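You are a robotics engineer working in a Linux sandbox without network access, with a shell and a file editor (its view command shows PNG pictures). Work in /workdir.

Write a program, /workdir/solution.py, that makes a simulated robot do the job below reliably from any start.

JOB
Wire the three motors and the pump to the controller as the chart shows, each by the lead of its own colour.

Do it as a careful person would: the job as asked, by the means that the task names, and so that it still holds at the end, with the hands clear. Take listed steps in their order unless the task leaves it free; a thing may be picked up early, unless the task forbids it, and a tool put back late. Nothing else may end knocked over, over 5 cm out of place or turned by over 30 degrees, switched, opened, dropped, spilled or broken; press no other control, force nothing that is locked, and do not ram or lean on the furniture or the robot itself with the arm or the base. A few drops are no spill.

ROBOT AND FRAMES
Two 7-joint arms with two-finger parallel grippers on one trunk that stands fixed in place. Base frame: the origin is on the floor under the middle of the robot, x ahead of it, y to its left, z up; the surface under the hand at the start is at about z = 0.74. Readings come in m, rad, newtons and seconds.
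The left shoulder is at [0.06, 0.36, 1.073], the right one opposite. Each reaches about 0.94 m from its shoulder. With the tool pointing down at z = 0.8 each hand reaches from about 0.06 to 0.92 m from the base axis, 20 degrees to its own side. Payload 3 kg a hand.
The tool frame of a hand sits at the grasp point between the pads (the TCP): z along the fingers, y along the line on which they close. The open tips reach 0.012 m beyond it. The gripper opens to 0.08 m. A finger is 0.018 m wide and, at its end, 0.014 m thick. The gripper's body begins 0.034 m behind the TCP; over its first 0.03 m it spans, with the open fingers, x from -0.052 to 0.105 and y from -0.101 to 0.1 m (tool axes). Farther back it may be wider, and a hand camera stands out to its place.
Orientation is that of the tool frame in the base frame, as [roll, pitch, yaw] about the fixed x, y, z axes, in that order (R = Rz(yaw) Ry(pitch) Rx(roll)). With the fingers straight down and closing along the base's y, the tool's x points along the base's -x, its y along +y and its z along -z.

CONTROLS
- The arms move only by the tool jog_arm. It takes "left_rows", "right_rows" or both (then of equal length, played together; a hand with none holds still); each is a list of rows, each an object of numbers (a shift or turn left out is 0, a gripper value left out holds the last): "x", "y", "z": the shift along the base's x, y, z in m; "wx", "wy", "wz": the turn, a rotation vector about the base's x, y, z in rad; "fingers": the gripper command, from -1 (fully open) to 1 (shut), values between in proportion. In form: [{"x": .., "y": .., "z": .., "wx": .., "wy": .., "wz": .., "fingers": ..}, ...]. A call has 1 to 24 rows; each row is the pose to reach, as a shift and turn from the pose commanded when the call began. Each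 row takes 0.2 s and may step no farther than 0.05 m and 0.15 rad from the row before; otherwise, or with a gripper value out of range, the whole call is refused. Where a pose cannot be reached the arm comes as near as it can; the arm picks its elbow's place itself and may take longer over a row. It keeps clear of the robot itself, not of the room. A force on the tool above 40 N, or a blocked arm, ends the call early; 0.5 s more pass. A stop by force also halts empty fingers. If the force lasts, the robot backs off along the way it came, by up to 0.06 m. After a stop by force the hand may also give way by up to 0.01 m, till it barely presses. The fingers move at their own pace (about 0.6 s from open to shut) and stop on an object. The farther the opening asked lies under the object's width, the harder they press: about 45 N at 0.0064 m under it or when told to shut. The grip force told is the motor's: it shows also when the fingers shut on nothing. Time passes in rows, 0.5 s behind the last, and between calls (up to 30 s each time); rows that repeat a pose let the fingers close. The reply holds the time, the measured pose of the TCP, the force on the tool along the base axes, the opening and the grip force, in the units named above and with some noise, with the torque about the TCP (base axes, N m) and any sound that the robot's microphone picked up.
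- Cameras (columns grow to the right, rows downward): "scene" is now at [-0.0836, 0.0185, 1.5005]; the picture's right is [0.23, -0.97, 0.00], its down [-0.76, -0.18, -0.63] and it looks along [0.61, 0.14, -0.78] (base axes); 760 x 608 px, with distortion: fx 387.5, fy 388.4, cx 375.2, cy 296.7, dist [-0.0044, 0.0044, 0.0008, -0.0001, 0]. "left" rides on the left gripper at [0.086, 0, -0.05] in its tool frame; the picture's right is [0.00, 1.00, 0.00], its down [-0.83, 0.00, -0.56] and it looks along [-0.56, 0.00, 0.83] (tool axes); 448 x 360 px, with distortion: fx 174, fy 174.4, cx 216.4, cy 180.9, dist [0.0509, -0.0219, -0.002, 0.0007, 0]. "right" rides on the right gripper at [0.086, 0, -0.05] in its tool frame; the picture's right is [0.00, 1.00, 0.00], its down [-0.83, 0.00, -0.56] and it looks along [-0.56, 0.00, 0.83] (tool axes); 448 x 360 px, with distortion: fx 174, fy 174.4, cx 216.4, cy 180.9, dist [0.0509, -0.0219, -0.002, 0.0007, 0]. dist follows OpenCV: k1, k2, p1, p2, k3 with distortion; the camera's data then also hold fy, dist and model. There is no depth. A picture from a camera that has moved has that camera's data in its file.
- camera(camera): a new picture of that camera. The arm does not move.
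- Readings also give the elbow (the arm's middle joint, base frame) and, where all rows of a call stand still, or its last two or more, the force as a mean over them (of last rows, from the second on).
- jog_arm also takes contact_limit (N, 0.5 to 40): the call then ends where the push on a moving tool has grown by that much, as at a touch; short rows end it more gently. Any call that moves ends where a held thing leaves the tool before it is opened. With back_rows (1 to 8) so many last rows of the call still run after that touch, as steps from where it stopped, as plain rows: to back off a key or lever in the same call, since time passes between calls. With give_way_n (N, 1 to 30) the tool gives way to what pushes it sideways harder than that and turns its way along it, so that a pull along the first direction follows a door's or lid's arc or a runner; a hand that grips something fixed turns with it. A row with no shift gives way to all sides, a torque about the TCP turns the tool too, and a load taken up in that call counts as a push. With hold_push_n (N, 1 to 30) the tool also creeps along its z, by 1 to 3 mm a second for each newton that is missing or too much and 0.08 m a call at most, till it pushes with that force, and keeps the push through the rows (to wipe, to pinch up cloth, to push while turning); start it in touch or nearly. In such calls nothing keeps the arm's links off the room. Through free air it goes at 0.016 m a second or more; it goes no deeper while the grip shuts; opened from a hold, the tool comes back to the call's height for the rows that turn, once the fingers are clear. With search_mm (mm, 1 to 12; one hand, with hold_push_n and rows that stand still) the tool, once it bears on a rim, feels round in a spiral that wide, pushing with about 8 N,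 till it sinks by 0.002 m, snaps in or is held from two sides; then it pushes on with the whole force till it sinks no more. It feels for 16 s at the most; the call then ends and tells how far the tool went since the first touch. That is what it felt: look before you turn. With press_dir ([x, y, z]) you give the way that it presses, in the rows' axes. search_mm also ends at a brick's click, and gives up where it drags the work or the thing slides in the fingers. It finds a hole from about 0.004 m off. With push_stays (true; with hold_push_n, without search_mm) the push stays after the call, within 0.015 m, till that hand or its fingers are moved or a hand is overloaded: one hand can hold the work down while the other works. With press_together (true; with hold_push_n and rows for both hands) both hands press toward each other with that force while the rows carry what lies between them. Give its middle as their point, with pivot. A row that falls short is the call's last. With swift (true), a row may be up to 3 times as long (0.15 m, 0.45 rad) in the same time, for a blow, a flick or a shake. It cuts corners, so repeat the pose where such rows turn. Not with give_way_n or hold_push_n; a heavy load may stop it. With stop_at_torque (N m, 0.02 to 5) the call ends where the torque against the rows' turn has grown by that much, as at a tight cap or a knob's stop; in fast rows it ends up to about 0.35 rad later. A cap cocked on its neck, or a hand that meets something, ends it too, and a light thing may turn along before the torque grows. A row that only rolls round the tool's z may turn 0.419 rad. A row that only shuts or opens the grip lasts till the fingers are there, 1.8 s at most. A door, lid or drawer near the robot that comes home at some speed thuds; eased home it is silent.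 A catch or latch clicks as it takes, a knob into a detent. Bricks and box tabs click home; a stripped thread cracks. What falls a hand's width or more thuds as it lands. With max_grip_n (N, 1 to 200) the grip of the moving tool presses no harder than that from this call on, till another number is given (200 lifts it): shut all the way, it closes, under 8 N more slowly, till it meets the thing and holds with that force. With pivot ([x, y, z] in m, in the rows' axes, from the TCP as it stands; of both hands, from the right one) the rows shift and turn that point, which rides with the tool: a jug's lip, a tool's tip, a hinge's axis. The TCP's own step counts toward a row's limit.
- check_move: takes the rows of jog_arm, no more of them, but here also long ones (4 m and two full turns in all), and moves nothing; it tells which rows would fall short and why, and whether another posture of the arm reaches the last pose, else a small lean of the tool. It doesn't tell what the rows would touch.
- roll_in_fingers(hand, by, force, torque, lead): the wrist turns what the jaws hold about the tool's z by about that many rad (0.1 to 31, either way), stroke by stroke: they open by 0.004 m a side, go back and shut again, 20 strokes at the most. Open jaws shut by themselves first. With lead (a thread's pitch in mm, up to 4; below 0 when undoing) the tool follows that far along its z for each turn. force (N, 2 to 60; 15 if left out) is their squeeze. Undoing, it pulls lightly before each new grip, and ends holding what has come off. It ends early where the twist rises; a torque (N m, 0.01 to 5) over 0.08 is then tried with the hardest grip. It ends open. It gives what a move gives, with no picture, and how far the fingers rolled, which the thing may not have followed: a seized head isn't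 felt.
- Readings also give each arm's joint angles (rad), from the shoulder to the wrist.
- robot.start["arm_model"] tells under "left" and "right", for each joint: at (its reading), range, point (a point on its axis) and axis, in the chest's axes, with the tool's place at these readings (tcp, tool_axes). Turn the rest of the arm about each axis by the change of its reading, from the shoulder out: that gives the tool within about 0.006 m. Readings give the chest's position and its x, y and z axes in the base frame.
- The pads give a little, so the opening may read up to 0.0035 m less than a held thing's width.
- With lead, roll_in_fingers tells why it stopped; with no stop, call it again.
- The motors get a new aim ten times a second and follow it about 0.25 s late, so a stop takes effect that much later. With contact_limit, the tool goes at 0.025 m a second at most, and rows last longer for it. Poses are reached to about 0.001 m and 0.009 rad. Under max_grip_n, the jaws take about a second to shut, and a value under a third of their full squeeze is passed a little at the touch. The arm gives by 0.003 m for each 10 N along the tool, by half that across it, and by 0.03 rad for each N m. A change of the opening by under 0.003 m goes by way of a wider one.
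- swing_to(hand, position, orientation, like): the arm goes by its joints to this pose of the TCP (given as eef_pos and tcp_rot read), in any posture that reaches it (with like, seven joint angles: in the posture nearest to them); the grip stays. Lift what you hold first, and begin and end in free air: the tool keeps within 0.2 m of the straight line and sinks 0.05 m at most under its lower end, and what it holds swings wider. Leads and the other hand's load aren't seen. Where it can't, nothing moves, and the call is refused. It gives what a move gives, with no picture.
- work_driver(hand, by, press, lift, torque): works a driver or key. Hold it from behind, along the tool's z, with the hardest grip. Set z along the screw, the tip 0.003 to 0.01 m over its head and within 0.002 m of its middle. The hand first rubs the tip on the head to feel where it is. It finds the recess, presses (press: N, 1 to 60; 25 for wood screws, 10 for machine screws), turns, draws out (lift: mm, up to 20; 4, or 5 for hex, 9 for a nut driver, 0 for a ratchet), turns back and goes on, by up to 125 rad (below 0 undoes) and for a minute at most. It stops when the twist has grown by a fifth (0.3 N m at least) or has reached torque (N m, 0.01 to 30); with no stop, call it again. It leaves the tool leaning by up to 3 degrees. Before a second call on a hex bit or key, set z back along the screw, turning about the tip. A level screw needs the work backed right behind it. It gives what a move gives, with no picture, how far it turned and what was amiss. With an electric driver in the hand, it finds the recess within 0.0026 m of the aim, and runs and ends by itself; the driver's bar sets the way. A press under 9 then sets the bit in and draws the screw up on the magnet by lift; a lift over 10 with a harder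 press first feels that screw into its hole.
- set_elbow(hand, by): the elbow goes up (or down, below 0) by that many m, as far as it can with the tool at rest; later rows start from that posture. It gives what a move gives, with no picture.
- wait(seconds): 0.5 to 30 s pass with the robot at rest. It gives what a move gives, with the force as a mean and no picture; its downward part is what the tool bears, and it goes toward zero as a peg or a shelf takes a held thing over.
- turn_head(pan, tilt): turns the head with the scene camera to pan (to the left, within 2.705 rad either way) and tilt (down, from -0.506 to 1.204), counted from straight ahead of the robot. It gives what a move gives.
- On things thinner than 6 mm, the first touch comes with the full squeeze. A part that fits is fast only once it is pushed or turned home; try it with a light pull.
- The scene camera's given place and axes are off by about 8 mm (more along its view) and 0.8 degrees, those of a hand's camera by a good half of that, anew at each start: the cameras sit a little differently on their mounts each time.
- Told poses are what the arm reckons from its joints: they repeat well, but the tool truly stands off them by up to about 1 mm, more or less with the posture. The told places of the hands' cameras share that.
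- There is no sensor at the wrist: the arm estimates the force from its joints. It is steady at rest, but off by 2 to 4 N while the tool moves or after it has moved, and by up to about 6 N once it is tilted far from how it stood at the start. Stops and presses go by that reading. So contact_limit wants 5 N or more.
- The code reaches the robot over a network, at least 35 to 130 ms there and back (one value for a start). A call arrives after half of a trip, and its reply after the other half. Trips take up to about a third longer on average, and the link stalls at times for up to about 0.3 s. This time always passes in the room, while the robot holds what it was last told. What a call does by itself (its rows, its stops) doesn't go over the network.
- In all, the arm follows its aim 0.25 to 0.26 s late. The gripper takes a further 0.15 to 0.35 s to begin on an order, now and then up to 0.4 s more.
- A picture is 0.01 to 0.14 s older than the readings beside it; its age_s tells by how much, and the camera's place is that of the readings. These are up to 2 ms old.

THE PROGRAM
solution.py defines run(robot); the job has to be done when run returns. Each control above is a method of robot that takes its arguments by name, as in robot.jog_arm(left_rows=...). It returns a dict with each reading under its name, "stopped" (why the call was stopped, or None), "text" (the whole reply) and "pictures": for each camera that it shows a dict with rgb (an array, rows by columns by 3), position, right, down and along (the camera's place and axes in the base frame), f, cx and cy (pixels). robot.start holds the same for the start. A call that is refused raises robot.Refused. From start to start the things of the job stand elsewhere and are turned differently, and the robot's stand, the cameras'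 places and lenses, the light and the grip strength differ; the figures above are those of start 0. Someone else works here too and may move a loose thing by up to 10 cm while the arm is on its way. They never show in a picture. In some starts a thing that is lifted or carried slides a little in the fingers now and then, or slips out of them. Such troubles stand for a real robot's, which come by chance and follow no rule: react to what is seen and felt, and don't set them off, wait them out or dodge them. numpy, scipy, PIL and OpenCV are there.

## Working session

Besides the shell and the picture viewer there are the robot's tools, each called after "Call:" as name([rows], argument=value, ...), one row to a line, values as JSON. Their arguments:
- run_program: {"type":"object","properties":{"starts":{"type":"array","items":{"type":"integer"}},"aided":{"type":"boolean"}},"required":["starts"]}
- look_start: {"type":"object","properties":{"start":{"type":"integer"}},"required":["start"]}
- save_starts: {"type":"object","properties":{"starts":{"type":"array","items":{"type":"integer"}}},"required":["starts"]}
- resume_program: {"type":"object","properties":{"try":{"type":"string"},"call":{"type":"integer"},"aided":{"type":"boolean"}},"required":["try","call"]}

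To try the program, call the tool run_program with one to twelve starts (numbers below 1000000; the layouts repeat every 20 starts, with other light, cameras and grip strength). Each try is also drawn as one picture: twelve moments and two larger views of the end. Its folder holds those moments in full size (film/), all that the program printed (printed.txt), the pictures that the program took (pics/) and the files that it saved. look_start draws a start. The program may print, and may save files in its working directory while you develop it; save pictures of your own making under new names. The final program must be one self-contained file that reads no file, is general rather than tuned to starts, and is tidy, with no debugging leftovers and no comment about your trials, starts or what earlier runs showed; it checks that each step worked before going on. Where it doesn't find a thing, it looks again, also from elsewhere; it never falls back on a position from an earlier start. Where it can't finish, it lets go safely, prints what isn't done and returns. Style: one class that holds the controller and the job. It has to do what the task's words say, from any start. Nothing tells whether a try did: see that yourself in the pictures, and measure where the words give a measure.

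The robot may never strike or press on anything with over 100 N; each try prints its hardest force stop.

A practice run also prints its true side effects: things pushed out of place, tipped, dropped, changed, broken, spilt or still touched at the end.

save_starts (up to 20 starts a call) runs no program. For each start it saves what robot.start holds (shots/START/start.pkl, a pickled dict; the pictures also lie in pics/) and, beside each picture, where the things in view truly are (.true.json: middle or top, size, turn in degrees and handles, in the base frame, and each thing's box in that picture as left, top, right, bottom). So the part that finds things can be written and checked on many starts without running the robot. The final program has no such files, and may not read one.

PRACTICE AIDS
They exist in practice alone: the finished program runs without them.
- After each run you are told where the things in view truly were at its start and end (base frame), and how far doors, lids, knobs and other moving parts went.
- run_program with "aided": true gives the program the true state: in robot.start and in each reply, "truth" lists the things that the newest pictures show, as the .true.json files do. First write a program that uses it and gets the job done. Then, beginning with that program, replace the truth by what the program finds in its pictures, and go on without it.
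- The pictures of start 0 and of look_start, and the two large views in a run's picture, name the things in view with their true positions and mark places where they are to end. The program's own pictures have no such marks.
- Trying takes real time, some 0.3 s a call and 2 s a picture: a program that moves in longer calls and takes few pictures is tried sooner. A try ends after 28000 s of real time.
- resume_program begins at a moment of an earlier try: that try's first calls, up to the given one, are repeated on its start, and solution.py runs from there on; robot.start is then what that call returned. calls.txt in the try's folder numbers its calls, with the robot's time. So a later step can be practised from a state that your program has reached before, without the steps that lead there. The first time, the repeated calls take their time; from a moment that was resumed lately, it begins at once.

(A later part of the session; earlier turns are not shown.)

```bash
cd /workdir && cat src/c_job.py | head -420
```

```text
    def open_sockets(self, colour=None):
        return [socket for socket in self.sockets if not socket.filled and colour in (None, socket.colour)]

    def mate(self, socket):
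        """The socket at the other end of the same lead."""
        return next(other for other in self.sockets if other.colour == socket.colour and other is not socket)

    def home(self, hand, socket):
        """The plug as it sits in a socket, by the measure of one hand."""
        return Record(colour=socket.colour, centre=socket.places[hand] - BODY[1, 0] * self.inward,
                      axes=self.stand.axes, yaw=yaw_of(self.inward))

    # ------------------------------------------------------------ finding plugs

    def inspect_sockets(self):
        """See which of the plugs that were pushed home sit there."""
        for hand, group in (("right", self.sockets[:2]), ("right", self.sockets[2:6]), ("left", self.sockets[6:])):
            doubtful = [socket for socket in group if socket.pushed]
            middle = np.mean([in_frame(self.stand, socket.centre)[1] for socket in group])
            for aside in (0, 0.04, -0.04):
                if doubtful:
                    self.use(hand)
                    view = self.look_from(hand, self.at_stand(0.05, middle + aside, 0.13, tilt=-0.1))
                    for socket in doubtful:
                        socket.cover = mouth_cover(view, self.home(hand, socket))
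                        socket.filled = socket.cover > COVER_AJAR
                    doubtful = [socket for socket in doubtful if not socket.filled]

    def survey_plugs(self):
        """Look over the bench, from more places and from nearer as long as a loose plug is missing."""
        places = [(0.11, left, 0.18) for left in (0, 0.17, -0.17)]
        places += itertools.product((0.03, 0.15), (0.09, -0.09), [0.115])
        found = []
        for count, place in enumerate(places):
            view = self.look_from(self.active, self.at_stand(*place, tilt=-0.2))
            if count == 0:
                self.overview, self.crossings = view, find_crossings(view, self.grid)
            found += [plug for plug in find_plugs(view, self.grid)
                      if plug.score > (0.82 if in_frame(self.stand, plug.centre)[0] < -0.03 else 1.05)]
            self.plugs = []
            for plug in sorted(found, key=attrgetter("score"), reverse=True):
                rivals = [apart(plug, other) for other in self.plugs if other.colour == plug.colour]
                if len(rivals) < len(self.open_sockets(plug.colour)) and min(rivals, default=1) > 0.014:
                    self.plugs.append(plug)
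            if sum(plug.score > (1.15 if count < 2 else 0.95) for plug in self.plugs) == len(self.open_sockets()):
                break

    def find_again(self, view, plug):
        """Update a plug from a new picture; false if it is no longer about there."""
        for span in (6, 20):
            seen = match_plug(view, plug.colour, plug.centre, span)
            if seen.score > (1.25 if span < 10 else 0.87) and min(self.plugs, key=lambda p: apart(p, seen)) is plug:
                vars(plug).update(vars(match_plug(view, plug.colour, seen.centre, 6)))
                return True
        return False

    # ------------------------------------------------------------ planning

    def devices(self):
        return [(self.stand, box) for box in DEVICES]

    def obstacles(self, target):
        """All that the hand has to keep off while it takes the target."""
        boxes = self.devices() + [(socket, SEATED) for socket in self.sockets if socket.filled]
        return boxes + [(plug, box) for plug in self.plugs if plug is not target for box in (BODY, NOSE, BOOT)]

    def seat_pose(self, hand, plug, grip, socket):
        """The tool pose that has the plug home in the socket, or None if the arm cannot get there."""
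        home, square = self.home(hand, socket), Record(**{**vars(grip), "skew": 0})
        seat, start = grip_pose(hand, home, square), grip_pose(hand, plug, grip)
        if seat is None or abs(seat[3] - start[3] - wrapped(home.yaw - plug.yaw)) > 1:
            return None
        return seat if is_clear(seat, 0.018, self.devices(), 0.001) else None

    def cables_at(self, plug, cables, pose, points, heights):
        """The share of tool points that would come down on a cable at any of the heights."""
        flat = in_world(tool_frame(pose), points) * [1, 1, 0]
        layers = flat + (self.stand.centre[2] + np.array(heights))[:, None, None] * UP
        return sample(cables, project(plug.view, layers)).mean()

    def entry(self, plug, grasp, cables, obstacles):
        """Where to lower the fingers so that they brush other cables aside, and what that way costs."""
        grip = grasp.grip

        def overhang(pose):
            if in_frame(self.stand, pose[:3])[0] < -0.12:
                return 0.0
            return 40 * self.cables_at(plug, cables, pose, np.vstack([grip.gap, grip.soles]), [0.02, 0.035])

        best, over_plug = grasp.pose, grip.gap[np.abs(grip.gap[:, 1]) < 0.009]
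        least = (overhang(best) + 40 * self.cables_at(plug, cables, best, over_plug, [0.014])
                 + 10 * self.cables_at(plug, cables, best, grip.gap, [0.014]))
        for way in (1, -1):
            for distance in np.arange(0.01, 0.055, 0.01):
                pose, cost = shifted(grasp.pose, way * distance * heading(grasp.pose[3])), 0.5 + 60 * distance
                if cost > least or spare_reach(grasp.hand, pose) < 0 or not is_clear(pose, grip.opening, obstacles):
                    break
                cost += overhang(pose) + 90 * self.cables_at(plug, cables, pose, grip.gap, [0.003, 0.014, 0.03])
                if cost < least:
                    best, least = pose, cost
        return best, least

    def best_grasp(self, plug, grips, obstacles, socket=None, margin=0.002, like=None):
        """The cheapest clear grasp; with a socket, one from which the plug can be pushed into it."""
        cables, best, least = stray_cables(plug), None, np.inf
        misses = [miss for miss in self.misses if miss.colour == plug.colour and apart(miss, plug) < 0.02]
        for grip, hand in itertools.product(grips, socket.places if socket else SIDE):
            if grip.cost >= least:
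                break
            pose = grip_pose(hand, plug, grip)
            seat = self.seat_pose(hand, plug, grip, socket) if socket and pose is not None else pose
            if seat is None:
                continue
            cost = grip.cost + 0.1 * (hand != self.active)
            cost += sum(miss.cost for miss in misses if miss.applies(grip))
            cost += 20 * max(0.0, 0.025 - min(spare_reach(hand, pose), spare_reach(hand, seat)))
            cost += 2 * bool(like and (hand != like.hand or abs(pose[3] - like.pose[3]) > 1))
            cost += self.cables_at(plug, cables, pose, grip.soles, [0.003]) * (40 if grip.floor < 0.004 else 3)
            lowest = in_frame(self.stand, in_world(tool_frame(pose), PALM))[:, 2].min()
            if cost < least and lowest > 0.008 and is_clear(pose, grip.opening, obstacles, margin):
                grasp = Record(hand=hand, grip=grip, pose=pose, seat=seat)
                grasp.entry, risk = self.entry(plug, grasp, cables, obstacles)
                grasp.cost = cost + risk
                if grasp.cost < least:
                    best, least = grasp, grasp.cost
        return best

    def plan_grasp(self, plug, socket=None, like=None):
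        """A grasp for wiring the plug to a socket or, without one, just for moving it."""
        grips = SQUARE_GRIPS if socket else CARRYING_GRIPS
        return self.best_grasp(plug, grips, self.obstacles(plug), socket, like=like)

    def clutter(self, spot, length, width):
        """The share of the ground round a spot that is not bare bench."""
        ground = in_world(spot, lattice([[-length, -width, -0.004], [length, width, -0.004]], 0.002))
        return 1 - sample(self.overview.layers["wood"], project(self.overview, ground[None])).mean()

    def free_spot(self, plug, socket, grasp):
        """The tool pose at which the grasp can lay the plug to be wired from there, or None."""
        obstacles = self.obstacles(plug)
        twins = [other for other in self.plugs if other.colour == plug.colour and other is not plug]
        bend, spots = bend_of(plug), []
        for centre in in_world(self.stand, lattice([[-0.23, -0.27, 0.007], [-0.095, 0.33, 0.007]], 0.015)):
            yaw = plug.yaw + np.clip(wrapped(yaw_of(centre - bend) - plug.yaw), -0.6, 0.6)
            spot = Record(colour=plug.colour, centre=centre, axes=turned(yaw), yaw=yaw, view=self.overview)
            crossed = any(in_frame(twin, centre)[1] * in_frame(twin, plug.centre)[1] < 0 for twin in twins)
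            spot.cost = (0.5 * apart(spot, plug) + abs(LEAD_LENGTH / 2 - np.linalg.norm(centre - bend))
                         + self.clutter(spot, 0.024, 0.03) + 0.15 * crossed)
            if all(apart(spot, other) > (0.025 if other is plug else 0.05) for other in self.plugs):
                spots.append(spot)
        for spot in sorted(spots, key=attrgetter("cost")):
            pose = grip_pose(grasp.hand, spot, grasp.grip)
            if (pose is not None and abs(pose[3] - grasp.pose[3]) < 1
                    and is_clear(pose, grasp.grip.opening, obstacles, 0.006)
                    and self.best_grasp(spot, PLAIN_GRIPS, obstacles, socket, margin=0.014)):
                return pose
        return None

    def landing(self, thing, gap):
        """A clear place on the bench, about abreast of a thing and so far in front of the sockets."""
        aim = np.array([-gap, np.clip(in_frame(self.stand, thing.centre)[1], -0.29, 0.29), 0.007])
        spots = [Record(centre=in_world(self.stand, aim + shift), axes=self.stand.axes, miss=np.linalg.norm(shift))
                 for shift in lattice([[-0.02, -0.08, 0], [0.02, 0.08, 0]], 0.02)]
        return min(spots, key=lambda spot: self.clutter(spot, 0.045, 0.05) + 0.5 * spot.miss).centre

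    # ------------------------------------------------------------ handling

    def is_empty(self, hand):
        """Whether the shut fingers have lost their plug."""
        return self.opening(hand) < 0.004

    def holds(self, grasp):
        return grasp.grip.widths[0] < self.opening(grasp.hand) < grasp.grip.widths[1]

    def holds_edgewise(self, hand):
        return abs(self.opening(hand) - 2 * BODY[1, 2]) < 0.0015

    def let_go(self, hand, opening):
        self.grip(hand, max(opening, self.opening(hand) + 0.005))
        self.rise(hand, 0.04)

    def note_miss(self, plug, cost, applies=bool):
        """Make some grips, or all of them, dearer on a plug for as long as it lies there."""
        self.misses.append(Record(colour=plug.colour, centre=plug.centre, applies=applies, cost=cost))

    def close_on(self, plug, grasp):
        """Lower the open fingers at the entry, go to the grasp and shut them; true if they hold."""
        hand, opening = grasp.hand, grasp.grip.opening
        self.use(hand)
        if self.travel(hand, shifted(grasp.entry, 0.025 * UP), opening=opening):
            sweep = [shifted(pose, max(0.002 - grasp.grip.floor, 0) * UP) for pose in (grasp.entry, grasp.pose)]
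            self.move(hand, *sweep, grasp.pose, contact_limit=8)
        if np.linalg.norm(self.tool(hand).centre - grasp.pose[:3]) < 0.003:
            self.grip(hand, 0)
            if self.holds(grasp) or self.holds_edgewise(hand):
                return True
        self.note_miss(plug, 3, lambda grip: grip.widths == grasp.grip.widths)
        self.let_go(hand, opening)
        return False

    def close_on_seated(self, socket, goal):
        """Grasp the plug in a socket with a hand that can push it into the goal; the grasp, or None."""
        for hand in (self.active, other_hand(self.active)):
            if hand in socket.places and hand in goal.places:
                pose, seat = (grip_pose(hand, self.home(hand, place), SEATED_GRIP) for place in (socket, goal))
                grasp = Record(hand=hand, grip=SEATED_GRIP, pose=pose, entry=pose, seat=seat)
                if pose is not None and seat is not None and self.close_on(socket, grasp):
                    return grasp
        return None

    def aim(self, plug, socket, grasp):
        """Plan a grasp anew after a close look from above it; None if the plug or the grasp is gone."""
        for _ in range(3):
            self.use(grasp.hand)
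            above = grasp.pose[:3] * [1, 1, 0] + 0.025 * heading(grasp.pose[3]) + (BENCH_Z + LOOK_HEIGHT) * UP
            view = self.look_from(grasp.hand, np.r_[above, grasp.pose[3], min(grasp.pose[4], 0) / 2])
            plug.confirmed = self.find_again(view, plug)
            if not plug.confirmed:
                self.note_miss(plug, 6)
                return None
            grasp, before = self.plan_grasp(plug, socket, like=grasp), grasp
            if not grasp or (grasp.hand == before.hand and abs(grasp.pose[3] - before.pose[3]) < 1):
                break
        return grasp

    def draw_out(self, plug, grasp):
        """Lift a grasped plug in such a way that cables lying on its nose or its tail slide off."""
        nose, hand = heading(plug.yaw), grasp.hand
        brushed = (grasp.pose - grasp.entry)[:3] @ nose
        spine = project(plug.view, in_world(plug, lattice([[-0.045, 0, 0.005], [0.022, 0, 0.005]], 0.002)[None]))
        crossed = sample(stray_cables(plug), spine)[0] > 0.5
        shifts = [0.01 * UP]
        if brushed > 0.005 or crossed[-9:].any():
            shifts += [0.01 * UP - (max(brushed, 0) + 0.02) * nose]
        shifts += [shifts[-1] + 0.045 * UP]
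        if brushed < -0.005 or crossed[:20].any():
            shifts += [0.07 * UP + 0.07 * nose]
        tethers = [socket.centre for socket in self.sockets if socket.filled and socket.colour == plug.colour]
        way = [pose for pose in (shifted(grasp.pose, shift) for shift in shifts)
               if spare_reach(hand, pose) > 0 and is_clear(pose, self.opening(hand), self.obstacles(plug))
               and all(np.linalg.norm(pose[:3] - tether) < LEAD_LENGTH - 0.07 for tether in tethers)]
        if way:
            self.glide(hand, *way, speed=0.06)

    def lay_down(self, grasp, pose, height):
        """Lay the held plug on the bench at a tool pose; a hand that has lost it only draws back."""
        hand = grasp.hand
        if not self.is_empty(hand):
            self.travel(hand, shifted(pose, 0.015 * UP), height, speed=0.1)
        if not self.is_empty(hand):
            self.move(hand, pose, contact_limit=6)
        self.let_go(hand, grasp.grip.opening)

    def set_aside(self, plug, socket, grasp):
        """Move a grasped plug to where it can be grasped for wiring."""
        spot = self.free_spot(plug, socket, grasp)
        self.lay_down(grasp, grasp.pose if spot is None else spot, 0.05)

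    def lay_out(self, grasp, socket):
        """Lift the whole lead by the held plug and lay it down with its free end in the open.

        While it hangs, it is carried away from any half-wired lead that it may be hooked through.
        """
        hand, landing = grasp.hand, self.landing(self.mate(socket), 0.17)
        turn = 1.7 * np.sign(in_frame(self.mate(socket), socket.centre)[1])
        away, top = heading(yaw_of(self.inward) + turn), LEAD_LENGTH + 0.05
        tilts = np.linspace(grasp.seat[4], -0.4 * np.sign(grasp.seat[4]), 12)

        def over(distance, height):
            point = landing + distance * away + height * UP
            poses = [np.r_[point, grasp.seat[3] + turn, tilt] for tilt in tilts]
            return within_reach(hand, max(poses, key=lambda pose: min(spare_reach(hand, pose), 0.005)))

        detours = [over(0.35 * np.sign((landing - anchor.centre) @ away), top)
                   for anchor in self.anchors(socket.colour)]
        self.lifts_left[socket.colour] -= 1
        self.overlaps = {pair for pair in self.overlaps if socket.colour not in pair}
        if not (self.glide(hand, shifted(self.pose[hand], 0.1 * UP), over(0, 0.22), speed=0.12)
                and self.move(hand, over(0, top), contact_limit=6)
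                and all(self.move(hand, detour, contact_limit=6) and self.move(hand, over(0, top), speed=0.1)
                        for detour in detours)):
            if not self.is_empty(hand):
                self.lifts_left[socket.colour] = 0
                self.glide(hand, over(0, 0.12), speed=0.1)
            return
        arc = [over(0.48 * np.sin(angle), 0.48 * np.cos(angle)) for angle in (0.1, 0.4, 0.7, 1.05)]
        if not self.move(hand, *arc, speed=0.1) and not self.reply["stopped"]:
            self.untwist(hand, arc[-1])
        self.glide(hand, over(0.3, 0.1), speed=0.1)

    def held_plug(self, hand, guess):
        """The held plug as the hand's camera sees it; it and the guess are in the tool frame."""
        view, tool = self.look(hand), self.tool(hand)
        freedom, best = [0.006, 0.003, 0.006, 0.01, 0.3, 0.02], None
        for shift, pitch in itertools.product((0, 0.003, -0.003), (0, 0.25, -0.25)):
            start = nudged(carried(guess, ORIGIN, tool), np.array([shift, 0, shift, 0, pitch, 0]))
            fitted = fit_plug(view, fit_plug(view, start, freedom), freedom)
            if best is None or fitted.fit > best.fit + 0.05:
                best = fitted
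            if best.fit > 0.65:
                break
        body = silhouette(view, best, corners(BODY), 0) > 0
        best.snagged = (view.layers["lead"] - view.layers[best.colour])[body].sum() > 0.04 * body.sum()
        # The pads hide a little of the plug's width, which makes it seem farther off than it is.
        best.centre = best.centre + 0.018 * (view.centre - best.centre)
        return carried(best, tool, ORIGIN)

    def true_seat(self, grasp, socket):
        """The seating pose for the plug as it is seen to lie in the fingers; None if it lies badly."""
        home = self.home(grasp.hand, socket)
        meant = carried(home, tool_frame(grasp.seat), ORIGIN)
        seen = self.held_plug(grasp.hand, meant)
        self.held_pitch = 0.0
        if seen.snagged or seen.fit < 0.45:
            return None
        offset, self.held_pitch = in_frame(meant, seen.centre), pitch_between(meant, seen)
        if not -0.2 < abs(grasp.grip.tilt) + self.held_pitch < 0.7 or np.linalg.norm(offset) > 0.009:
            return None
        plug = nudged(meant, np.r_[offset, 0, self.held_pitch, 0])
        for short, slant in itertools.product((0, 0.004), (0, 0.05, -0.05, 0.1, -0.1)):
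            tool = carried(ORIGIN, plug, nudged(home, np.array([0, 0, NOSE[1, 0] * slant, 0, slant, 0])))
            seat = np.r_[tool.centre, grasp.seat[3], np.arcsin(-tool.axes[2, 0])]
            if is_clear(shifted(seat, -short * self.inward), 0.018, self.devices(), 0.0005):
                return seat
        return None

    def feel_home(self, hand, search_mm):
        """Feel for the socket's mouth with the held plug, and push on until it sinks no more."""
        self.jog(hand, [self.pose[hand]] * 9, hold_push_n=20, search_mm=search_mm, press_dir=self.inward.tolist())

    def push_on(self, hand, setback):
        """Take a plug that is half in farther back, so that the fingers clear the socket, and push again."""
        self.grip(hand, SEATED_GRIP.opening)
        self.move(hand, shifted(self.pose[hand], -setback * self.inward), speed=0.02)
        self.grip(hand, 0)
        if not self.is_empty(hand):
            self.feel_home(hand, search_mm=2)

    def push_home(self, hand, seat):
        """Push the held plug into the socket before it; true if it snapped in, else it is drawn back."""
        before = shifted(seat, -0.017 * self.inward)
        latched = self.latched
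        if self.glide(hand, shifted(before, 0.025 * UP), before, speed=0.07):
            self.move(hand, shifted(seat, 0.002 * self.inward), speed=0.01, contact_limit=10)
            if not self.is_empty(hand):
                self.feel_home(hand, search_mm=5)
        missing = (seat[:3] - self.tool(hand).centre) @ self.inward
        if self.latched <= latched and missing < 0.005 and not self.is_empty(hand):
            self.push_on(hand, max(missing, 0) + 0.003)
        if self.latched > latched:
            return True
        self.move(hand, shifted(self.pose[hand], -0.017 * self.inward), speed=0.04)
        return False

    def lay_before(self, grasp, socket):
        """Lay the held plug down in front of its socket, pointing at it."""
        spot = self.landing(socket, 0.14 if self.mate(socket).filled else 0.1)
        pose = shifted(grasp.seat, spot - self.home(grasp.hand, socket).centre)
        pose = within_reach(grasp.hand, pose)
        self.lay_down(grasp, pose, 0.075)

    def connect(self, grasp, socket):
        """Take the held plug to its socket and push it home, or else put it down again."""
        hand = grasp.hand
        waiting = shifted(grasp.seat, self.stand.axes @ [-0.065, 0.035 * SIDE[hand], 0.025])
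        for _ in range(2):
            arrived = self.travel(hand, waiting, 0.075, speed=0.12)
            seat = self.true_seat(grasp, socket) if arrived and self.holds(grasp) else None
            if seat is None:
                break
            if self.push_home(hand, seat):
                socket.pushed = socket.filled = True
                self.trouble[socket.colour] = 0
                self.let_go(hand, SEATED_GRIP.opening)
                return
        self.lay_before(grasp, socket)

    def lift_loop(self, plug, grasp, socket):
        """Lift a half-wired lead's loop clear of the bench's corner, where it could catch."""
        top = bend_of(plug) + 0.05 * heading(plug.yaw) + 0.27 * UP
        if self.near_corner(plug, 0.05) and np.linalg.norm(top - self.mate(socket).centre) < LEAD_LENGTH - 0.05:
            self.move(grasp.hand, within_reach(grasp.hand, np.r_[top, grasp.pose[3:]]),
                      shifted(grasp.seat, 0.16 * UP - 0.1 * self.inward), speed=0.1)

    def press_home(self):
        """Feel for each plug that does not look seated, and press it in again if it is there.

        While fewer plugs were heard to latch than are seen, the others are pressed as well.
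        """
        def seated():
            return sum(socket.filled for socket in self.sockets)

        for socket in sorted((socket for socket in self.sockets if socket.pushed), key=attrgetter("cover")):
            doubtful = socket.cover < COVER_HOME or self.latched < seated()
            grasp = doubtful and self.close_on_seated(socket, socket)
            if grasp:
                self.feel_home(grasp.hand, search_mm=2)
                self.let_go(grasp.hand, SEATED_GRIP.opening)
                socket.filled = True
        self.latched = seated()

    def begin_again(self, socket):
        """Take a lead's one seated plug over to its other socket, which draws out and untwists the loose end."""
        for goal in (self.mate(socket), socket):
            grasp = self.close_on_seated(socket, goal)
            if grasp:
                break
        else:
            return False
        self.move(grasp.hand, shifted(grasp.pose, -0.015 * self.inward), contact_limit=30)
        self.glide(grasp.hand, shifted(grasp.pose, -0.015 * self.inward),
                   shifted(grasp.pose, 0.025 * UP - 0.02 * self.inward),
                   shifted(grasp.pose, 0.05 * UP - 0.06 * self.inward), speed=0.07)
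        socket.pushed = socket.filled = False
        if self.may_lift(socket.colour):
            self.lay_out(grasp, goal)
        self.connect(grasp, goal)
        return True
```

```bash
cd /workdir && sed -n 420,645p src/c_job.py
```

```text
    def pull_out(self, colour, reach):
        """Draw a loose plug to open ground by the cable within so much of it; true if that was done."""
        pulls = [Record(plug=plug, run=run, cost=3 * apart(run, plug) + self.clutter(run, 0.015, 0.025))
                 for plug in self.plugs if plug.colour == colour
                 for run in cable_runs(plug.view, colour, self.grid) if apart(run, plug) < reach]
        for pull in sorted(pulls, key=attrgetter("cost")):
            grasp = self.best_grasp(pull.run, CABLE_GRIPS, self.obstacles(pull.run))
            if grasp and grasp.cost < 3:
                break
        else:
            return False
        if not self.close_on(pull.run, grasp):
            return False
        goal = shifted(grasp.pose, self.landing(pull.plug, 0.14) - pull.plug.centre + 0.01 * UP)
        self.travel(grasp.hand, within_reach(grasp.hand, goal), 0.035, contact_limit=5)
        self.let_go(grasp.hand, grasp.grip.opening)
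        return True

    # ------------------------------------------------------------ the job

    def pairings(self, colour):
        """A lead's loose plugs with the sockets that leave its cable uncrossed, the device's end first."""
        plugs = [plug for plug in self.plugs if plug.colour == colour]
        sockets = self.open_sockets(colour)
        if len(plugs) == 2:
            left = np.cross(UP, plugs[0].axes[:, 0] + plugs[1].axes[:, 0])
            plugs.sort(key=lambda plug: plug.centre @ left)
        pairs = list(zip(plugs, sockets) if len(plugs) == 2 else itertools.product(plugs, sockets))
        return sorted(pairs, key=lambda pair: -apart(pair[1], self.stand))

    def near_corner(self, plug, margin=0.0):
        """Whether the lead's loop lies far out in front of an end of the stand."""
        gap, left, _ = np.abs(in_frame(self.stand, bend_of(plug)))
        return gap > 0.24 - margin and left > 0.27 - margin

    def lies_awry(self, plug, socket):
        """Whether carrying this plug straight to its socket could swing the lead astray or hook it round another."""
        if self.mate(socket).filled:
            return False
        ends = [other for other in self.plugs if other.colour == plug.colour]
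        gaps = [-in_frame(self.stand, end.centre)[0] for end in ends if end is not plug]
        doubles_back = in_frame(plug, socket.centre)[0] < 0
        return (self.near_corner(plug) or min(gaps, default=0) < 0.11
                or any(np.linalg.norm(bend_of(end) - socket.centre) > 0.37 for end in ends)
                or (doubles_back and any(self.crosses(other, plug.colour) for other in self.leads_with(0))))

    def crosses(self, upper, lower):
        """How often the lead of one colour was seen to pass over another."""
        return sum((crossing.upper, crossing.lower) == (upper, lower) for crossing in self.crossings)

    def anchors(self, colour):
        """The filled sockets of the half-wired leads that a loose lead was seen to lie over."""
        return [socket for socket in self.sockets if (colour, socket.colour) in self.overlaps
                and socket.filled and not self.mate(socket).filled and len(self.open_sockets(colour)) == 2]

    def are_woven(self, one, other):
        return self.crosses(one, other) > 0 and self.crosses(other, one) > 0

    def lies_under(self, colour, other):
        """Whether a lead passes under another, and at least as often as over it."""
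        return self.crosses(other, colour) >= max(self.crosses(colour, other), 1)

    def leads_with(self, loose_plugs):
        return [colour for colour in COLOURS if len(self.open_sockets(colour)) == loose_plugs]

    def may_lift(self, colour):
        """Whether a lead can be lifted whole without knotting round a wired lead or carrying off a loose one."""
        risky = self.leads_with(0) + [other for other in self.leads_with(2) if self.lies_under(colour, other)]
        return self.lifts_left[colour] > 0 and not any(self.are_woven(colour, other) for other in risky)

    def harm(self, first, later):
        """The trouble to be expected from wiring one lead before another.

        Its loop may fall on the other's plugs or where that is woven with a third lead, and
        it may have to be drawn out from under the other.
        """
        a, b = (socket.centre - 0.05 * self.inward for socket in self.sockets if socket.colour == first)
        bend = Record(centre=(a + b) / 2 - 0.18 * self.inward)
        loop = np.vstack([np.linspace(a, bend.centre, 30), np.linspace(b, bend.centre, 30)])
        covered = sum(np.exp(-(np.linalg.norm((loop - plug.centre)[:, :2], axis=1).min() / 0.05) ** 2)
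                      for plug in self.plugs if plug.colour == later)
        covered += sum(2 * (apart(crossing, bend) < LEAD_LENGTH / 2) for crossing in self.crossings
                       if crossing.lower == later and crossing.upper != first and self.are_woven(later, crossing.upper))
        lifted = any(self.lies_awry(*pair) for pair in self.pairings(first)[:1])
        return (covered + self.crosses(later, first) * (2.0 if self.are_woven(first, later) else 0.4)
                + lifted * (2.8 if self.lies_under(first, later) else 0.3))

    def next_lead(self):
        """The lead to work on: one that is begun, or else the first in the order that does the least harm."""
        def total_harm(order):
            return sum(harms[first, later] + 2 * (j - i) * self.are_woven(first, later)
                       for (i, first), (j, later) in itertools.combinations(enumerate(order), 2))

        colours = [colour for colour in COLOURS if self.open_sockets(colour)]
        harms = {pair: self.harm(*pair) for pair in itertools.permutations(colours, 2)}
        order = min(itertools.permutations(colours), key=total_harm)
        return min(order, key=lambda colour: (self.steps[colour] // STEPS_PER_TURN,
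                                              not (self.anchors(colour) and self.may_lift(colour)),
                                              len(self.open_sockets(colour)), colour != self.current))

    def next_step(self, colour):
        """The best step with a lead, if any: to wire one of its plugs (with a target) or to set it aside."""
        steps = []
        for rank, (plug, socket) in enumerate(self.pairings(colour)):
            for target, bias in ((socket, 5 * rank), (None, 5 * rank + 3)):
                grasp = self.plan_grasp(plug, target)
                if grasp:
                    steps.append(Record(plug=plug, socket=socket, target=target, grasp=grasp, cost=grasp.cost + bias))
        for step in sorted(steps, key=attrgetter("cost")):
            if step.target or self.free_spot(step.plug, step.socket, step.grasp) is not None:
                return step
        return None

    def ease_twist(self, step, grasp):
        """Deal with a plug that its twisted cable keeps on its narrow side, and that is held so.

        At first a loose lead is left to be taken by its other end, and the end of a half-wired
        one is laid where its cable lies easy. If that has not helped, the loose lead is laid
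        out afresh, and the half-wired one is left to be begun again.
        """
        plug, half_wired = step.plug, self.mate(step.socket).filled
        self.trouble[plug.colour] += 2
        stubborn = self.trouble[plug.colour] > PATIENCE
        if stubborn == half_wired:
            self.note_miss(plug, 6)
            self.let_go(grasp.hand, grasp.grip.opening)
            return
        self.draw_out(plug, grasp)
        if not step.target:
            self.set_aside(plug, step.socket, grasp)
            return
        if not half_wired and self.may_lift(plug.colour):
            self.lay_out(grasp, step.socket)
        self.lay_before(grasp, step.socket)

    def carry_out(self, step, grasp):
        """Wire a grasped plug, or put it down better if it is not held well enough for that."""
        plug, socket = step.plug, step.socket
        if self.holds_edgewise(grasp.hand):
            self.ease_twist(step, grasp)
            return
        self.draw_out(plug, grasp)
        if not step.target or not self.holds(grasp):
            self.set_aside(plug, socket, grasp)
        elif self.true_seat(grasp, socket) is not None:
            if self.mate(socket).filled:
                self.lift_loop(plug, grasp, socket)
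            elif (self.lies_awry(plug, socket) or self.anchors(plug.colour)) and self.may_lift(plug.colour):
                self.lay_out(grasp, socket)
            self.connect(grasp, socket)
        else:
            self.set_aside(plug, socket, grasp)
            plug.centre = np.r_[self.pose[grasp.hand][:2], plug.centre[2]]
            self.note_miss(plug, 1, lambda grip: grip.tilt == grasp.grip.tilt)
            self.note_miss(plug, 5, partial(leans_badly, self.held_pitch))

    def rescue(self, colour, step):
        """Take stronger measures if a lead has no good step or makes no headway; true if any was taken."""
        wired = [socket for socket in self.sockets if socket.colour == colour and socket.filled]
        stuck, stubborn = not step or step.cost > 10, wired and self.trouble[colour] > PATIENCE
        if stuck and not stubborn and self.pull_out(colour, 0.1 if wired else LEAD_LENGTH):
            return True
        return wired and (stuck or stubborn) and self.begin_again(wired[0])

    def advance(self, colour):
        """Take the next step with a lead."""
        step = self.next_step(colour)
        self.current = colour
        self.steps[colour] += 1
        self.trouble[colour] += 1
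        if self.rescue(colour, step):
            self.misses = []
            return
        grasp = step and self.aim(step.plug, step.target, step.grasp)
        if step and step.plug.confirmed and (not grasp or grasp.cost > step.grasp.cost + 2):
            step = self.next_step(colour)
            grasp = step and self.aim(step.plug, step.target, step.grasp)
        if grasp and self.close_on(step.plug, grasp):
            self.carry_out(step, grasp)

    def free_hand(self):
        """Put down whatever the working hand still holds."""
        hand = self.active
        self.settle()
        self.adopt_measured(hand)
        if self.reply[hand + "_finger_force"] > 5:
            gap = -in_frame(self.stand, self.pose[hand][:3])[0]
            self.move(hand, shifted(self.pose[hand], min(gap - 0.12, 0) * self.inward), contact_limit=25)
            self.move(hand, np.r_[self.pose[hand][:2], BENCH_Z + 0.015, self.pose[hand][3:]], contact_limit=6)
            self.let_go(hand, 0.034)

    def check_sockets(self):
        for _ in range(2):
            self.popped = False
            self.inspect_sockets()
            self.press_home()
            if not self.popped:
                break

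    def work(self):
        """Take a step with the lead whose turn it is, and check the sockets if there is reason to."""
        self.survey_plugs()
        self.overlaps |= {(crossing.upper, crossing.lower) for crossing in self.crossings}
        self.advance(self.next_lead())
        if self.popped or self.steps[self.current] % STEPS_PER_INSPECTION == 0 or not self.open_sockets():
            self.check_sockets()

    def wire(self):
        """Work until every lead is wired or given up."""
        for _ in range(len(COLOURS) * MOST_STEPS):
            try:
                self.work()
            except self.robot.Refused:
                self.free_hand()
            if all(self.steps[socket.colour] >= MOST_STEPS for socket in self.open_sockets()):
                break

    def run(self):
        if self.survey_stand():
            self.wire()
            for socket in self.open_sockets():
                print(f"Not done: a {socket.colour} socket has no plug in it.")
        else:
            print("Not done: the sockets could not be found.")
        self.park(self.active)
```

```bash
cd /workdir && cat src/b_control.py
```

```text
# ---------------------------------------------------------------- the hand

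# Points on the gripper's body, its camera and one finger, in the tool frame.
PALM = np.vstack([lattice([[-0.021, -0.102, -0.034], [0.021, 0.102, -0.034]], 0.012),
                  lattice([[-0.032, -0.104, -0.064], [0.032, 0.104, -0.064]], 0.07),
                  lattice([[-0.052, -0.016, -0.064], [-0.021, 0.016, -0.034]], 0.016),
                  lattice([[0.077, -0.012, -0.056], [0.095, 0.012, -0.044]], 0.012),
                  lattice([[0.033, -0.012, -0.059], [0.105, 0.012, -0.059]], 0.012)])
FINGER = np.vstack([lattice([[-0.009, 0.0, 0.0], [0.009, 0.014, 0.012]], 0.007),
                    lattice([[-0.01, 0.0, -0.026], [0.01, 0.026, -0.013]], 0.013)])
WRIST_RANGE = 2.85


def other_hand(hand):
    return "left" if hand == "right" else "right"


def both_fingers(points, opening):
    one = points + [0, opening / 2, 0]
    return np.vstack([one, one * [1, -1, 1]])


def tool_frame(pose):
    return Record(centre=pose[:3], axes=tool_axes(pose))


def is_clear(pose, opening, obstacles, margin=0.002):
    """Whether the hand at a pose keeps off all obstacles, given as pairs of a frame and a box."""
    points = in_world(tool_frame(pose), np.vstack([PALM, both_fingers(FINGER, opening)]))
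    margins = margin + min(2 * margin, 0.003) * (np.arange(len(points)) < len(PALM))
    return all((box_distance(box, in_frame(thing, points)) > margins).all() for thing, box in obstacles)


def tip_depth(tilt):
    """How far the fingertips reach below the TCP."""
    return 0.012 * np.cos(tilt) + 0.009 * abs(np.sin(tilt))


def shoulder(hand):
    return np.array([0.06, 0.36 * SIDE[hand], 1.073])


def spare_reach(hand, pose):
    """How much farther the arm could comfortably stretch at a pose."""
    along = tool_axes(pose)[:, 2]
    span = pose[:3] - 0.207 * along - shoulder(hand)
    across = np.linalg.norm(span - (span @ along) * along) - 0.088
    return 0.695 - np.hypot(across, span @ along)


def wrist_middle(hand, point):
    return yaw_of(point - shoulder(hand)) - 0.785 * SIDE[hand]


def wrist_yaw(hand, point, yaw):
    """The same direction as yaw within the wrist's range, or None."""
    turn = wrapped(yaw - wrist_middle(hand, point))
    return wrist_middle(hand, point) + turn if abs(turn) < WRIST_RANGE else None


def within_reach(hand, pose):
    """The pose, drawn toward the shoulder and turned back as far as need be."""
    for _ in range(100):
        if spare_reach(hand, pose) > 0:
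            break
        pose = shifted(pose, 0.005 * heading(yaw_of(shoulder(hand) - pose[:3])))
    middle = wrist_middle(hand, pose[:3])
    return np.r_[pose[:3], np.clip(pose[3], middle - WRIST_RANGE, middle + WRIST_RANGE), pose[4]]


def make_grip(turn, skew, tilt, along, floor, opening, widths, cost):
    """A way to hold a lying plug.

    The tool is turned from the nose by `turn` plus `skew` and stands `along` the plug from
    its middle, with the fingertips `floor` over the bench. The fingers come down at
    `opening`, and a good hold reads an opening within `widths`.
    """
    sweep = lattice([[-0.009, 0, 0.012], [0.009, 0.004 + opening / 2, 0.012]], 0.003)
    gap = lattice([[-0.009, -opening / 2, 0.012], [0.009, opening / 2, 0.012]], 0.002)
    return Record(turn=turn, skew=skew, tilt=tilt, along=along, floor=floor, opening=opening,
                  widths=widths, cost=cost, soles=both_fingers(sweep, 0.02), gap=gap)


def square_grips(skews=(0,), floors=(0.002,), openings=(0.034,), setbacks=(0,)):
    """Grips across the plug's width that leave its nose free, the best first."""
    grips = []
    stances = ((0, 0.18, 0), (0, 0.05, 0.3), (0, 0.3, 0.4), (0, 0.45, 3),
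               (np.pi, -0.3, 0.8), (np.pi, -0.45, 1.6), (np.pi, -0.65, 4))
    for (turn, tilt, cost), skew, floor, opening, back in itertools.product(stances, skews, floors, openings, setbacks):
        along = -0.0035 - 0.009 * abs(np.sin(tilt)) - back
        cost += 5 * abs(skew) + (300 + 1000 * abs(tilt)) * (floor - 0.002) + 80 * (0.034 - opening) + 300 * abs(back)
        grips.append(make_grip(turn, skew, tilt, along, floor, opening, (0.0155, 0.0195), cost))
    return sorted(grips, key=attrgetter("cost"))


def pinching_grips():
    """Grips that serve only to move a plug: by its length, or by two opposite corners."""
    grips = []
    for turn, tilt in itertools.product((np.pi / 2, -np.pi / 2), (0, 0.3, -0.3, 0.55, -0.55)):
        for skew, opening in itertools.product((0, 0.18, -0.18), (0.038, 0.031)):
            cost = 2 + abs(tilt) + 5 * abs(skew) + 60 * (0.038 - opening)
            grips.append(make_grip(turn, skew, tilt, 0, 0.0112 - 0.003 * abs(tilt), opening, (0.021, 0.035), cost))
        for skew, floor in itertools.product((0.5, -0.5, 0.7, -0.7), (0.002, 0.0045)):
            grips.append(make_grip(turn, skew, tilt, 0.004, floor, 0.052, (0.0155, 0.04), 4 + abs(tilt) + 200 * floor))
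    return grips


def cable_grips():
    """Grips on a lying cable, the best first."""
    stances = itertools.product((0, np.pi), (0, 0.35, -0.35, 0.7, -0.7), (0, 0.25, -0.25))
    grips = [make_grip(turn, skew, tilt, 0, 0.001, 0.024 + 0.015 * abs(skew), (0.0015, 0.01), abs(skew) + abs(tilt))
             for turn, skew, tilt in stances]
    return sorted(grips, key=attrgetter("cost"))


def leans_badly(pitch, grip):
    """Whether a grip on a plug that lies at this pitch would make the hand lean badly at a socket."""
    return pitch != 0 and (grip.turn not in (0, np.pi) or not 0.05 < abs(grip.tilt) + pitch < 0.6)


def grip_pose(hand, plug, grip):
    """The tool pose for a grip on a level plug, or None where the arm cannot take it."""
    point = plug.centre + grip.along * heading(plug.yaw) + (grip.floor + tip_depth(grip.tilt) + BODY[0, 2]) * UP
    yaw = wrist_yaw(hand, point, plug.yaw + grip.turn + grip.skew)
    if yaw is not None and spare_reach(hand, np.r_[point, yaw, grip.tilt]) > 0:
        return np.r_[point, yaw, grip.tilt]
    return None


PLAIN_GRIPS = square_grips()
SEATED_GRIP = square_grips(openings=(0.023,))[0]
SQUARE_GRIPS = square_grips((0, 0.17, -0.17, 0.3, -0.3), (0.002, 0.005), (0.034, 0.028, 0.024), (0, 0.0025, -0.002))
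CARRYING_GRIPS = sorted(SQUARE_GRIPS + pinching_grips(), key=attrgetter("cost"))
CABLE_GRIPS = cable_grips()


class Wiring:
    """The arms' controller and the wiring job."""

    def __init__(self, robot):
        self.robot = robot
        self.reply = robot.start
        self.pose = {hand: np.zeros(5) for hand in SIDE}
        self.axes = {}
        self.camera = {}
        for hand in SIDE:
            self.adopt_measured(hand)
            self.camera[hand] = carried(camera_frame(robot.start["pictures"][hand]), self.tool(hand), ORIGIN)
        self.mount = dict.fromkeys(SIDE, np.zeros(6))
        self.balance = {}
        self.latched = 0
        self.popped = False
        self.stand = None
        self.inward = None
        self.grid = None
        self.sockets = []
        self.active = None
        self.plugs = []
        self.overview = None
        self.crossings = []
        self.steps = dict.fromkeys(COLOURS, 0)
        self.trouble = dict.fromkeys(COLOURS, 0)
        self.lifts_left = dict.fromkeys(COLOURS, MOST_LIFTS)
        self.overlaps = set()
        self.held_pitch = 0.0
        self.current = None
        self.misses = []

    # ------------------------------------------------------------ control

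    def take(self, reply):
        """Keep a reply's readings, and count the plugs heard to snap in or to pop out."""
        self.reply = {**self.reply, **reply}
        sounds = " ".join(line for line in reply["text"].splitlines() if line.startswith("heard"))
        self.popped |= "pop" in sounds
        self.latched += sounds.count("snap") - sounds.count("pop")
        return reply

    def tool(self, hand):
        """The measured tool frame."""
        return Record(centre=np.array(self.reply[hand + "_eef_pos"]),
                      axes=Rotation.from_euler("xyz", self.reply[hand + "_tcp_rot"]).as_matrix())

    def opening(self, hand):
        return self.reply[hand + "_opening"]

    def adopt_measured(self, hand):
        tool = self.tool(hand)
        ahead, yaw = -tool.axes[:, 0], self.pose[hand][3]
        self.pose[hand] = np.r_[tool.centre, yaw + wrapped(yaw_of(ahead) - yaw), np.arcsin(ahead[2])]
        self.axes[hand] = tool.axes

    def jog(self, hand, poses, opening=None, **options):
        """Play poses as the rows of one call; true if the arm got to the last."""
        rows, turn = [], Rotation.identity()
        for pose in poses:
            step = (Rotation.from_matrix(tool_axes(pose) @ self.axes[hand].T) * turn.inv()).as_rotvec()
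            turn = Rotation.from_rotvec(step * 0.145 / max(np.linalg.norm(step), 0.145)) * turn
            values = np.r_[pose[:3] - self.pose[hand][:3], turn.as_rotvec()].tolist()
            rows.append(dict(zip(("x", "y", "z", "wx", "wy", "wz"), values)))
            if opening is not None:
                rows[-1]["fingers"] = float(np.clip(1 - opening / 0.04, -1, 1))
        self.take(self.robot.jog_arm(**{hand + "_rows": rows}, **options))
        if self.reply["stopped"] or "hold_push_n" in options or "out of reach" in self.reply["text"]:
            self.adopt_measured(hand)
        else:
            self.pose[hand], self.axes[hand] = np.array(poses[-1]), turn.as_matrix() @ self.axes[hand]
        return not self.reply["stopped"] and np.linalg.norm((self.pose[hand] - poses[-1])[:3]) < 0.005

    def move(self, hand, *waypoints, speed=0.2, **options):
        """Go through the waypoints in straight lines; true if nothing stopped the arm."""
        poses = [self.pose[hand]]
        for goal in waypoints:
            change = goal - poses[-1]
            rows = max(np.linalg.norm(change[:3]) / (0.2 * speed), np.linalg.norm(change[3:]) / 0.12, 1)
            poses += list(np.linspace(poses[-1], goal, int(np.ceil(rows)) + 1)[1:])
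        return all(self.jog(hand, poses[first:first + 22], **options) for first in range(1, len(poses), 22))

    def settle(self):
        self.take(self.robot.wait(seconds=0.5))

    def is_off(self, hand):
        """Whether the measured pose differs noticeably from the one asked for."""
        tool = self.tool(hand)
        return (np.linalg.norm(tool.centre - self.pose[hand][:3]) > 0.0007
                or Rotation.from_matrix(tool.axes.T @ self.axes[hand]).magnitude() > 0.01)

    def glide(self, hand, *waypoints, **options):
        """A move through free air that ends at rest and on its goal."""
        if not self.move(hand, *waypoints, **options):
            return False
        if self.is_off(hand):
            self.settle()
        if self.is_off(hand):
            self.adopt_measured(hand)
            return self.move(hand, waypoints[-1], speed=0.05)
        return True

    def travel(self, hand, goal, height=0.105, **options):
        """Go to a pose by a way that keeps above the leads and the devices."""
        start = self.pose[hand]
        way = [np.r_[pose[:2], max(pose[2], BENCH_Z + height), pose[3:]] for pose in (start, goal)]
        return self.glide(hand, *way, goal, **options)

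    def rise(self, hand, height, **options):
        return self.glide(hand, shifted(self.pose[hand], height * UP), speed=0.06, **options)

    def grip(self, hand, opening):
        return self.jog(hand, [self.pose[hand]], opening)

    def is_twisted(self, hand):
        """Whether the upper arm or the forearm has rolled far from its easy posture."""
        angles = self.reply[hand + "_joint angles"]
        return max(abs(angles[2]), abs(angles[4])) > 1.3

    def untwist(self, hand, pose):
        """Swing an arm that is high in the air to a pose, into its easy posture, if the robot can."""
        orientation = Rotation.from_matrix(tool_axes(pose)).as_euler("xyz")
        with suppress(self.robot.Refused):
            self.take(self.robot.swing_to(hand=hand, position=pose[:3].tolist(), orientation=orientation.tolist(),
                                          like=list(map(float, self.robot.start[hand + "_joint angles"]))))
            self.pose[hand] = pose
            self.adopt_measured(hand)

    def park(self, hand):
        """Take an empty hand aside, and untwist its arm there."""
        pose = np.array([0.36, 0.58 * SIDE[hand], BENCH_Z + 0.27, 0, 0])
        self.travel(hand, pose)
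        if self.is_twisted(hand):
            self.untwist(hand, pose)

    def use(self, hand):
        """Give the bench to one hand."""
        if self.active != hand:
            self.park(other_hand(hand))
            self.active = hand

    def look(self, hand):
        """A picture by a hand's camera, which is placed by the tool's reading so that the two agree."""
        picture = self.take(self.robot.camera(camera=hand))["pictures"][hand]
        rgb = picture["rgb"].astype(np.float32) / 255
        if hand not in self.balance:
            gains = WOOD / wood_colour(rgb)
            self.balance[hand] = np.float32(gains / gains[1])
        rgb *= self.balance[hand]
        matrix = np.array([[picture["f"], 0, picture["cx"]],
                           [0, picture.get("fy", picture["f"]), picture["cy"]], [0, 0, 1.0]])
        view = Record(rgb=rgb, layers=colour_layers(rgb), matrix=matrix,
                      dist=np.array(picture.get("dist", np.zeros(5)), float), **vars(self.camera[hand]))
        return nudged(carried(view, ORIGIN, self.tool(hand)), self.mount[hand])

    def look_from(self, hand, pose):
        """A picture from about a pose: from nearer if it is out of reach, from higher if a device is in the way."""
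        if self.is_twisted(hand):
            self.park(hand)
        pose = within_reach(hand, pose)
        while self.stand and pose[2] < BENCH_Z + 0.12 and not is_clear(pose, 0.08, self.devices(), 0.008):
            pose = shifted(pose, 0.005 * UP)
        self.travel(hand, pose, opening=0.08)
        self.settle()
        return self.look(hand)

    # ------------------------------------------------------------ the sockets

    def at_stand(self, gap, left, height, yaw=0.0, tilt=0.0):
        """A tool pose by its gap to the sockets' faces, its place along them and its height."""
        point = in_world(self.stand, np.array([-gap, left, height]))
        return np.r_[point, yaw + yaw_of(self.stand.axes[:, 0]), tilt]

    def set_stand(self):
        """Lay the stand's frame on the bench under the sockets, with x leading into them."""
        centres = np.array([socket.centre for socket in self.sockets])
        slope = np.polyfit(centres[:, 1], centres[:, 0], 1)[0]
        self.stand = Record(centre=centres.mean(0) - SOCKET_HEIGHT * UP, axes=turned(-np.arctan(slope)))
        self.inward = self.stand.axes[:, 0]
        points = lattice(WORK_AREA, 0.001)
        self.grid = in_world(self.stand, points.reshape(len(np.unique(points[:, 0])), -1, 3))
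        for socket in self.sockets:
            socket.axes = self.stand.axes

    @staticmethod
    def socket_row(blobs):
        """Two sockets of each colour among the blobs that stand in one row, from right to left."""
        centres = np.array([blob.centre for blob in blobs])
        row = []
        for a, b in itertools.combinations(centres, 2):
            if abs(a[1] - b[1]) > max(0.2, 2 * abs(a[0] - b[0])):
                off = np.abs((centres - a) @ heading(yaw_of(b - a) + np.pi / 2))
                row = max(row, [blob for blob, miss in zip(blobs, off) if miss < 0.03], key=len)
        sockets = []
        for colour in COLOURS:
            rest = np.array([blob.centre for blob in row if blob.colour == colour])
            for _ in range(2):
                if not len(rest):
                    return []
                gaps = np.abs(rest[:, 1, None] - rest[:, 1])
                gaps = gaps[(gaps < 0.025).sum(1).argmax()]
                sockets.append(Record(colour=colour, centre=np.median(rest[gaps < 0.025], axis=0),
                                      places={}, pushed=False, filled=False, cover=0.0))
                rest = rest[gaps > 0.06]
        return sorted(sockets, key=lambda socket: socket.centre[1])

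    def find_stand(self):
        blobs = []
        for x, y, height in ((0.47, 0.16, 0.17), (0.53, 0.24, 0.15), (0.42, 0.05, 0.15), (0.55, 0.05, 0.2)):
            for hand, side in SIDE.items():
                self.use(hand)
                blobs += frame_blobs(self.look_from(hand, np.array([x, side * y, BENCH_Z + height, 0, 0.45])))
            self.sockets = self.socket_row(blobs)
            if self.sockets:
                self.set_stand()
                return True
        return False

    def measure_sockets(self, hand):
        """Calibrate a hand's camera and measure the sockets that this hand can serve."""
        self.use(hand)
        side = SIDE[hand]
        ordered = self.sockets[::side]
        outer = np.mean([in_frame(self.stand, socket.centre)[1] for socket in ordered[6:]])
        views = []
        for aside in (0.0, 0.03, -0.03):
            for gap, left, height, yaw, tilt in (
                    (0.10, outer, 0.13, 0, 0.1), (0.08, outer, 0.09, -0.3 * side, 0.45),
                    (0.09, 0.07 * side, 0.12, -0.8 * side, 0.25), (0.08, 0, 0.085, 0, 0.5),
                    (0.07, 0, 0.13, 0, -0.1), (0.09, -0.04 * side, 0.12, 0.8 * side, 0.25)):
                views.append(self.look_from(hand, self.at_stand(gap, left + aside, height, yaw, tilt)))
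            mount, centres, sightings = adjust(views, self.tool(hand), ordered)
            if min(sightings[2:]) >= 2:
                self.mount[hand] = mount
                for socket, centre in zip(ordered[2:], centres[2:]):
                    socket.places[hand] = centre
                return True
        return False

    def survey_stand(self):
        for _ in range(2):
            self.mount = dict.fromkeys(self.mount, np.zeros(6))
            if self.find_stand() and all(self.measure_sockets(hand) for hand in ("right", "left")):
                for socket in self.sockets:
                    socket.centre = np.mean(list(socket.places.values()), axis=0)
                self.set_stand()
                return True
        return False
```

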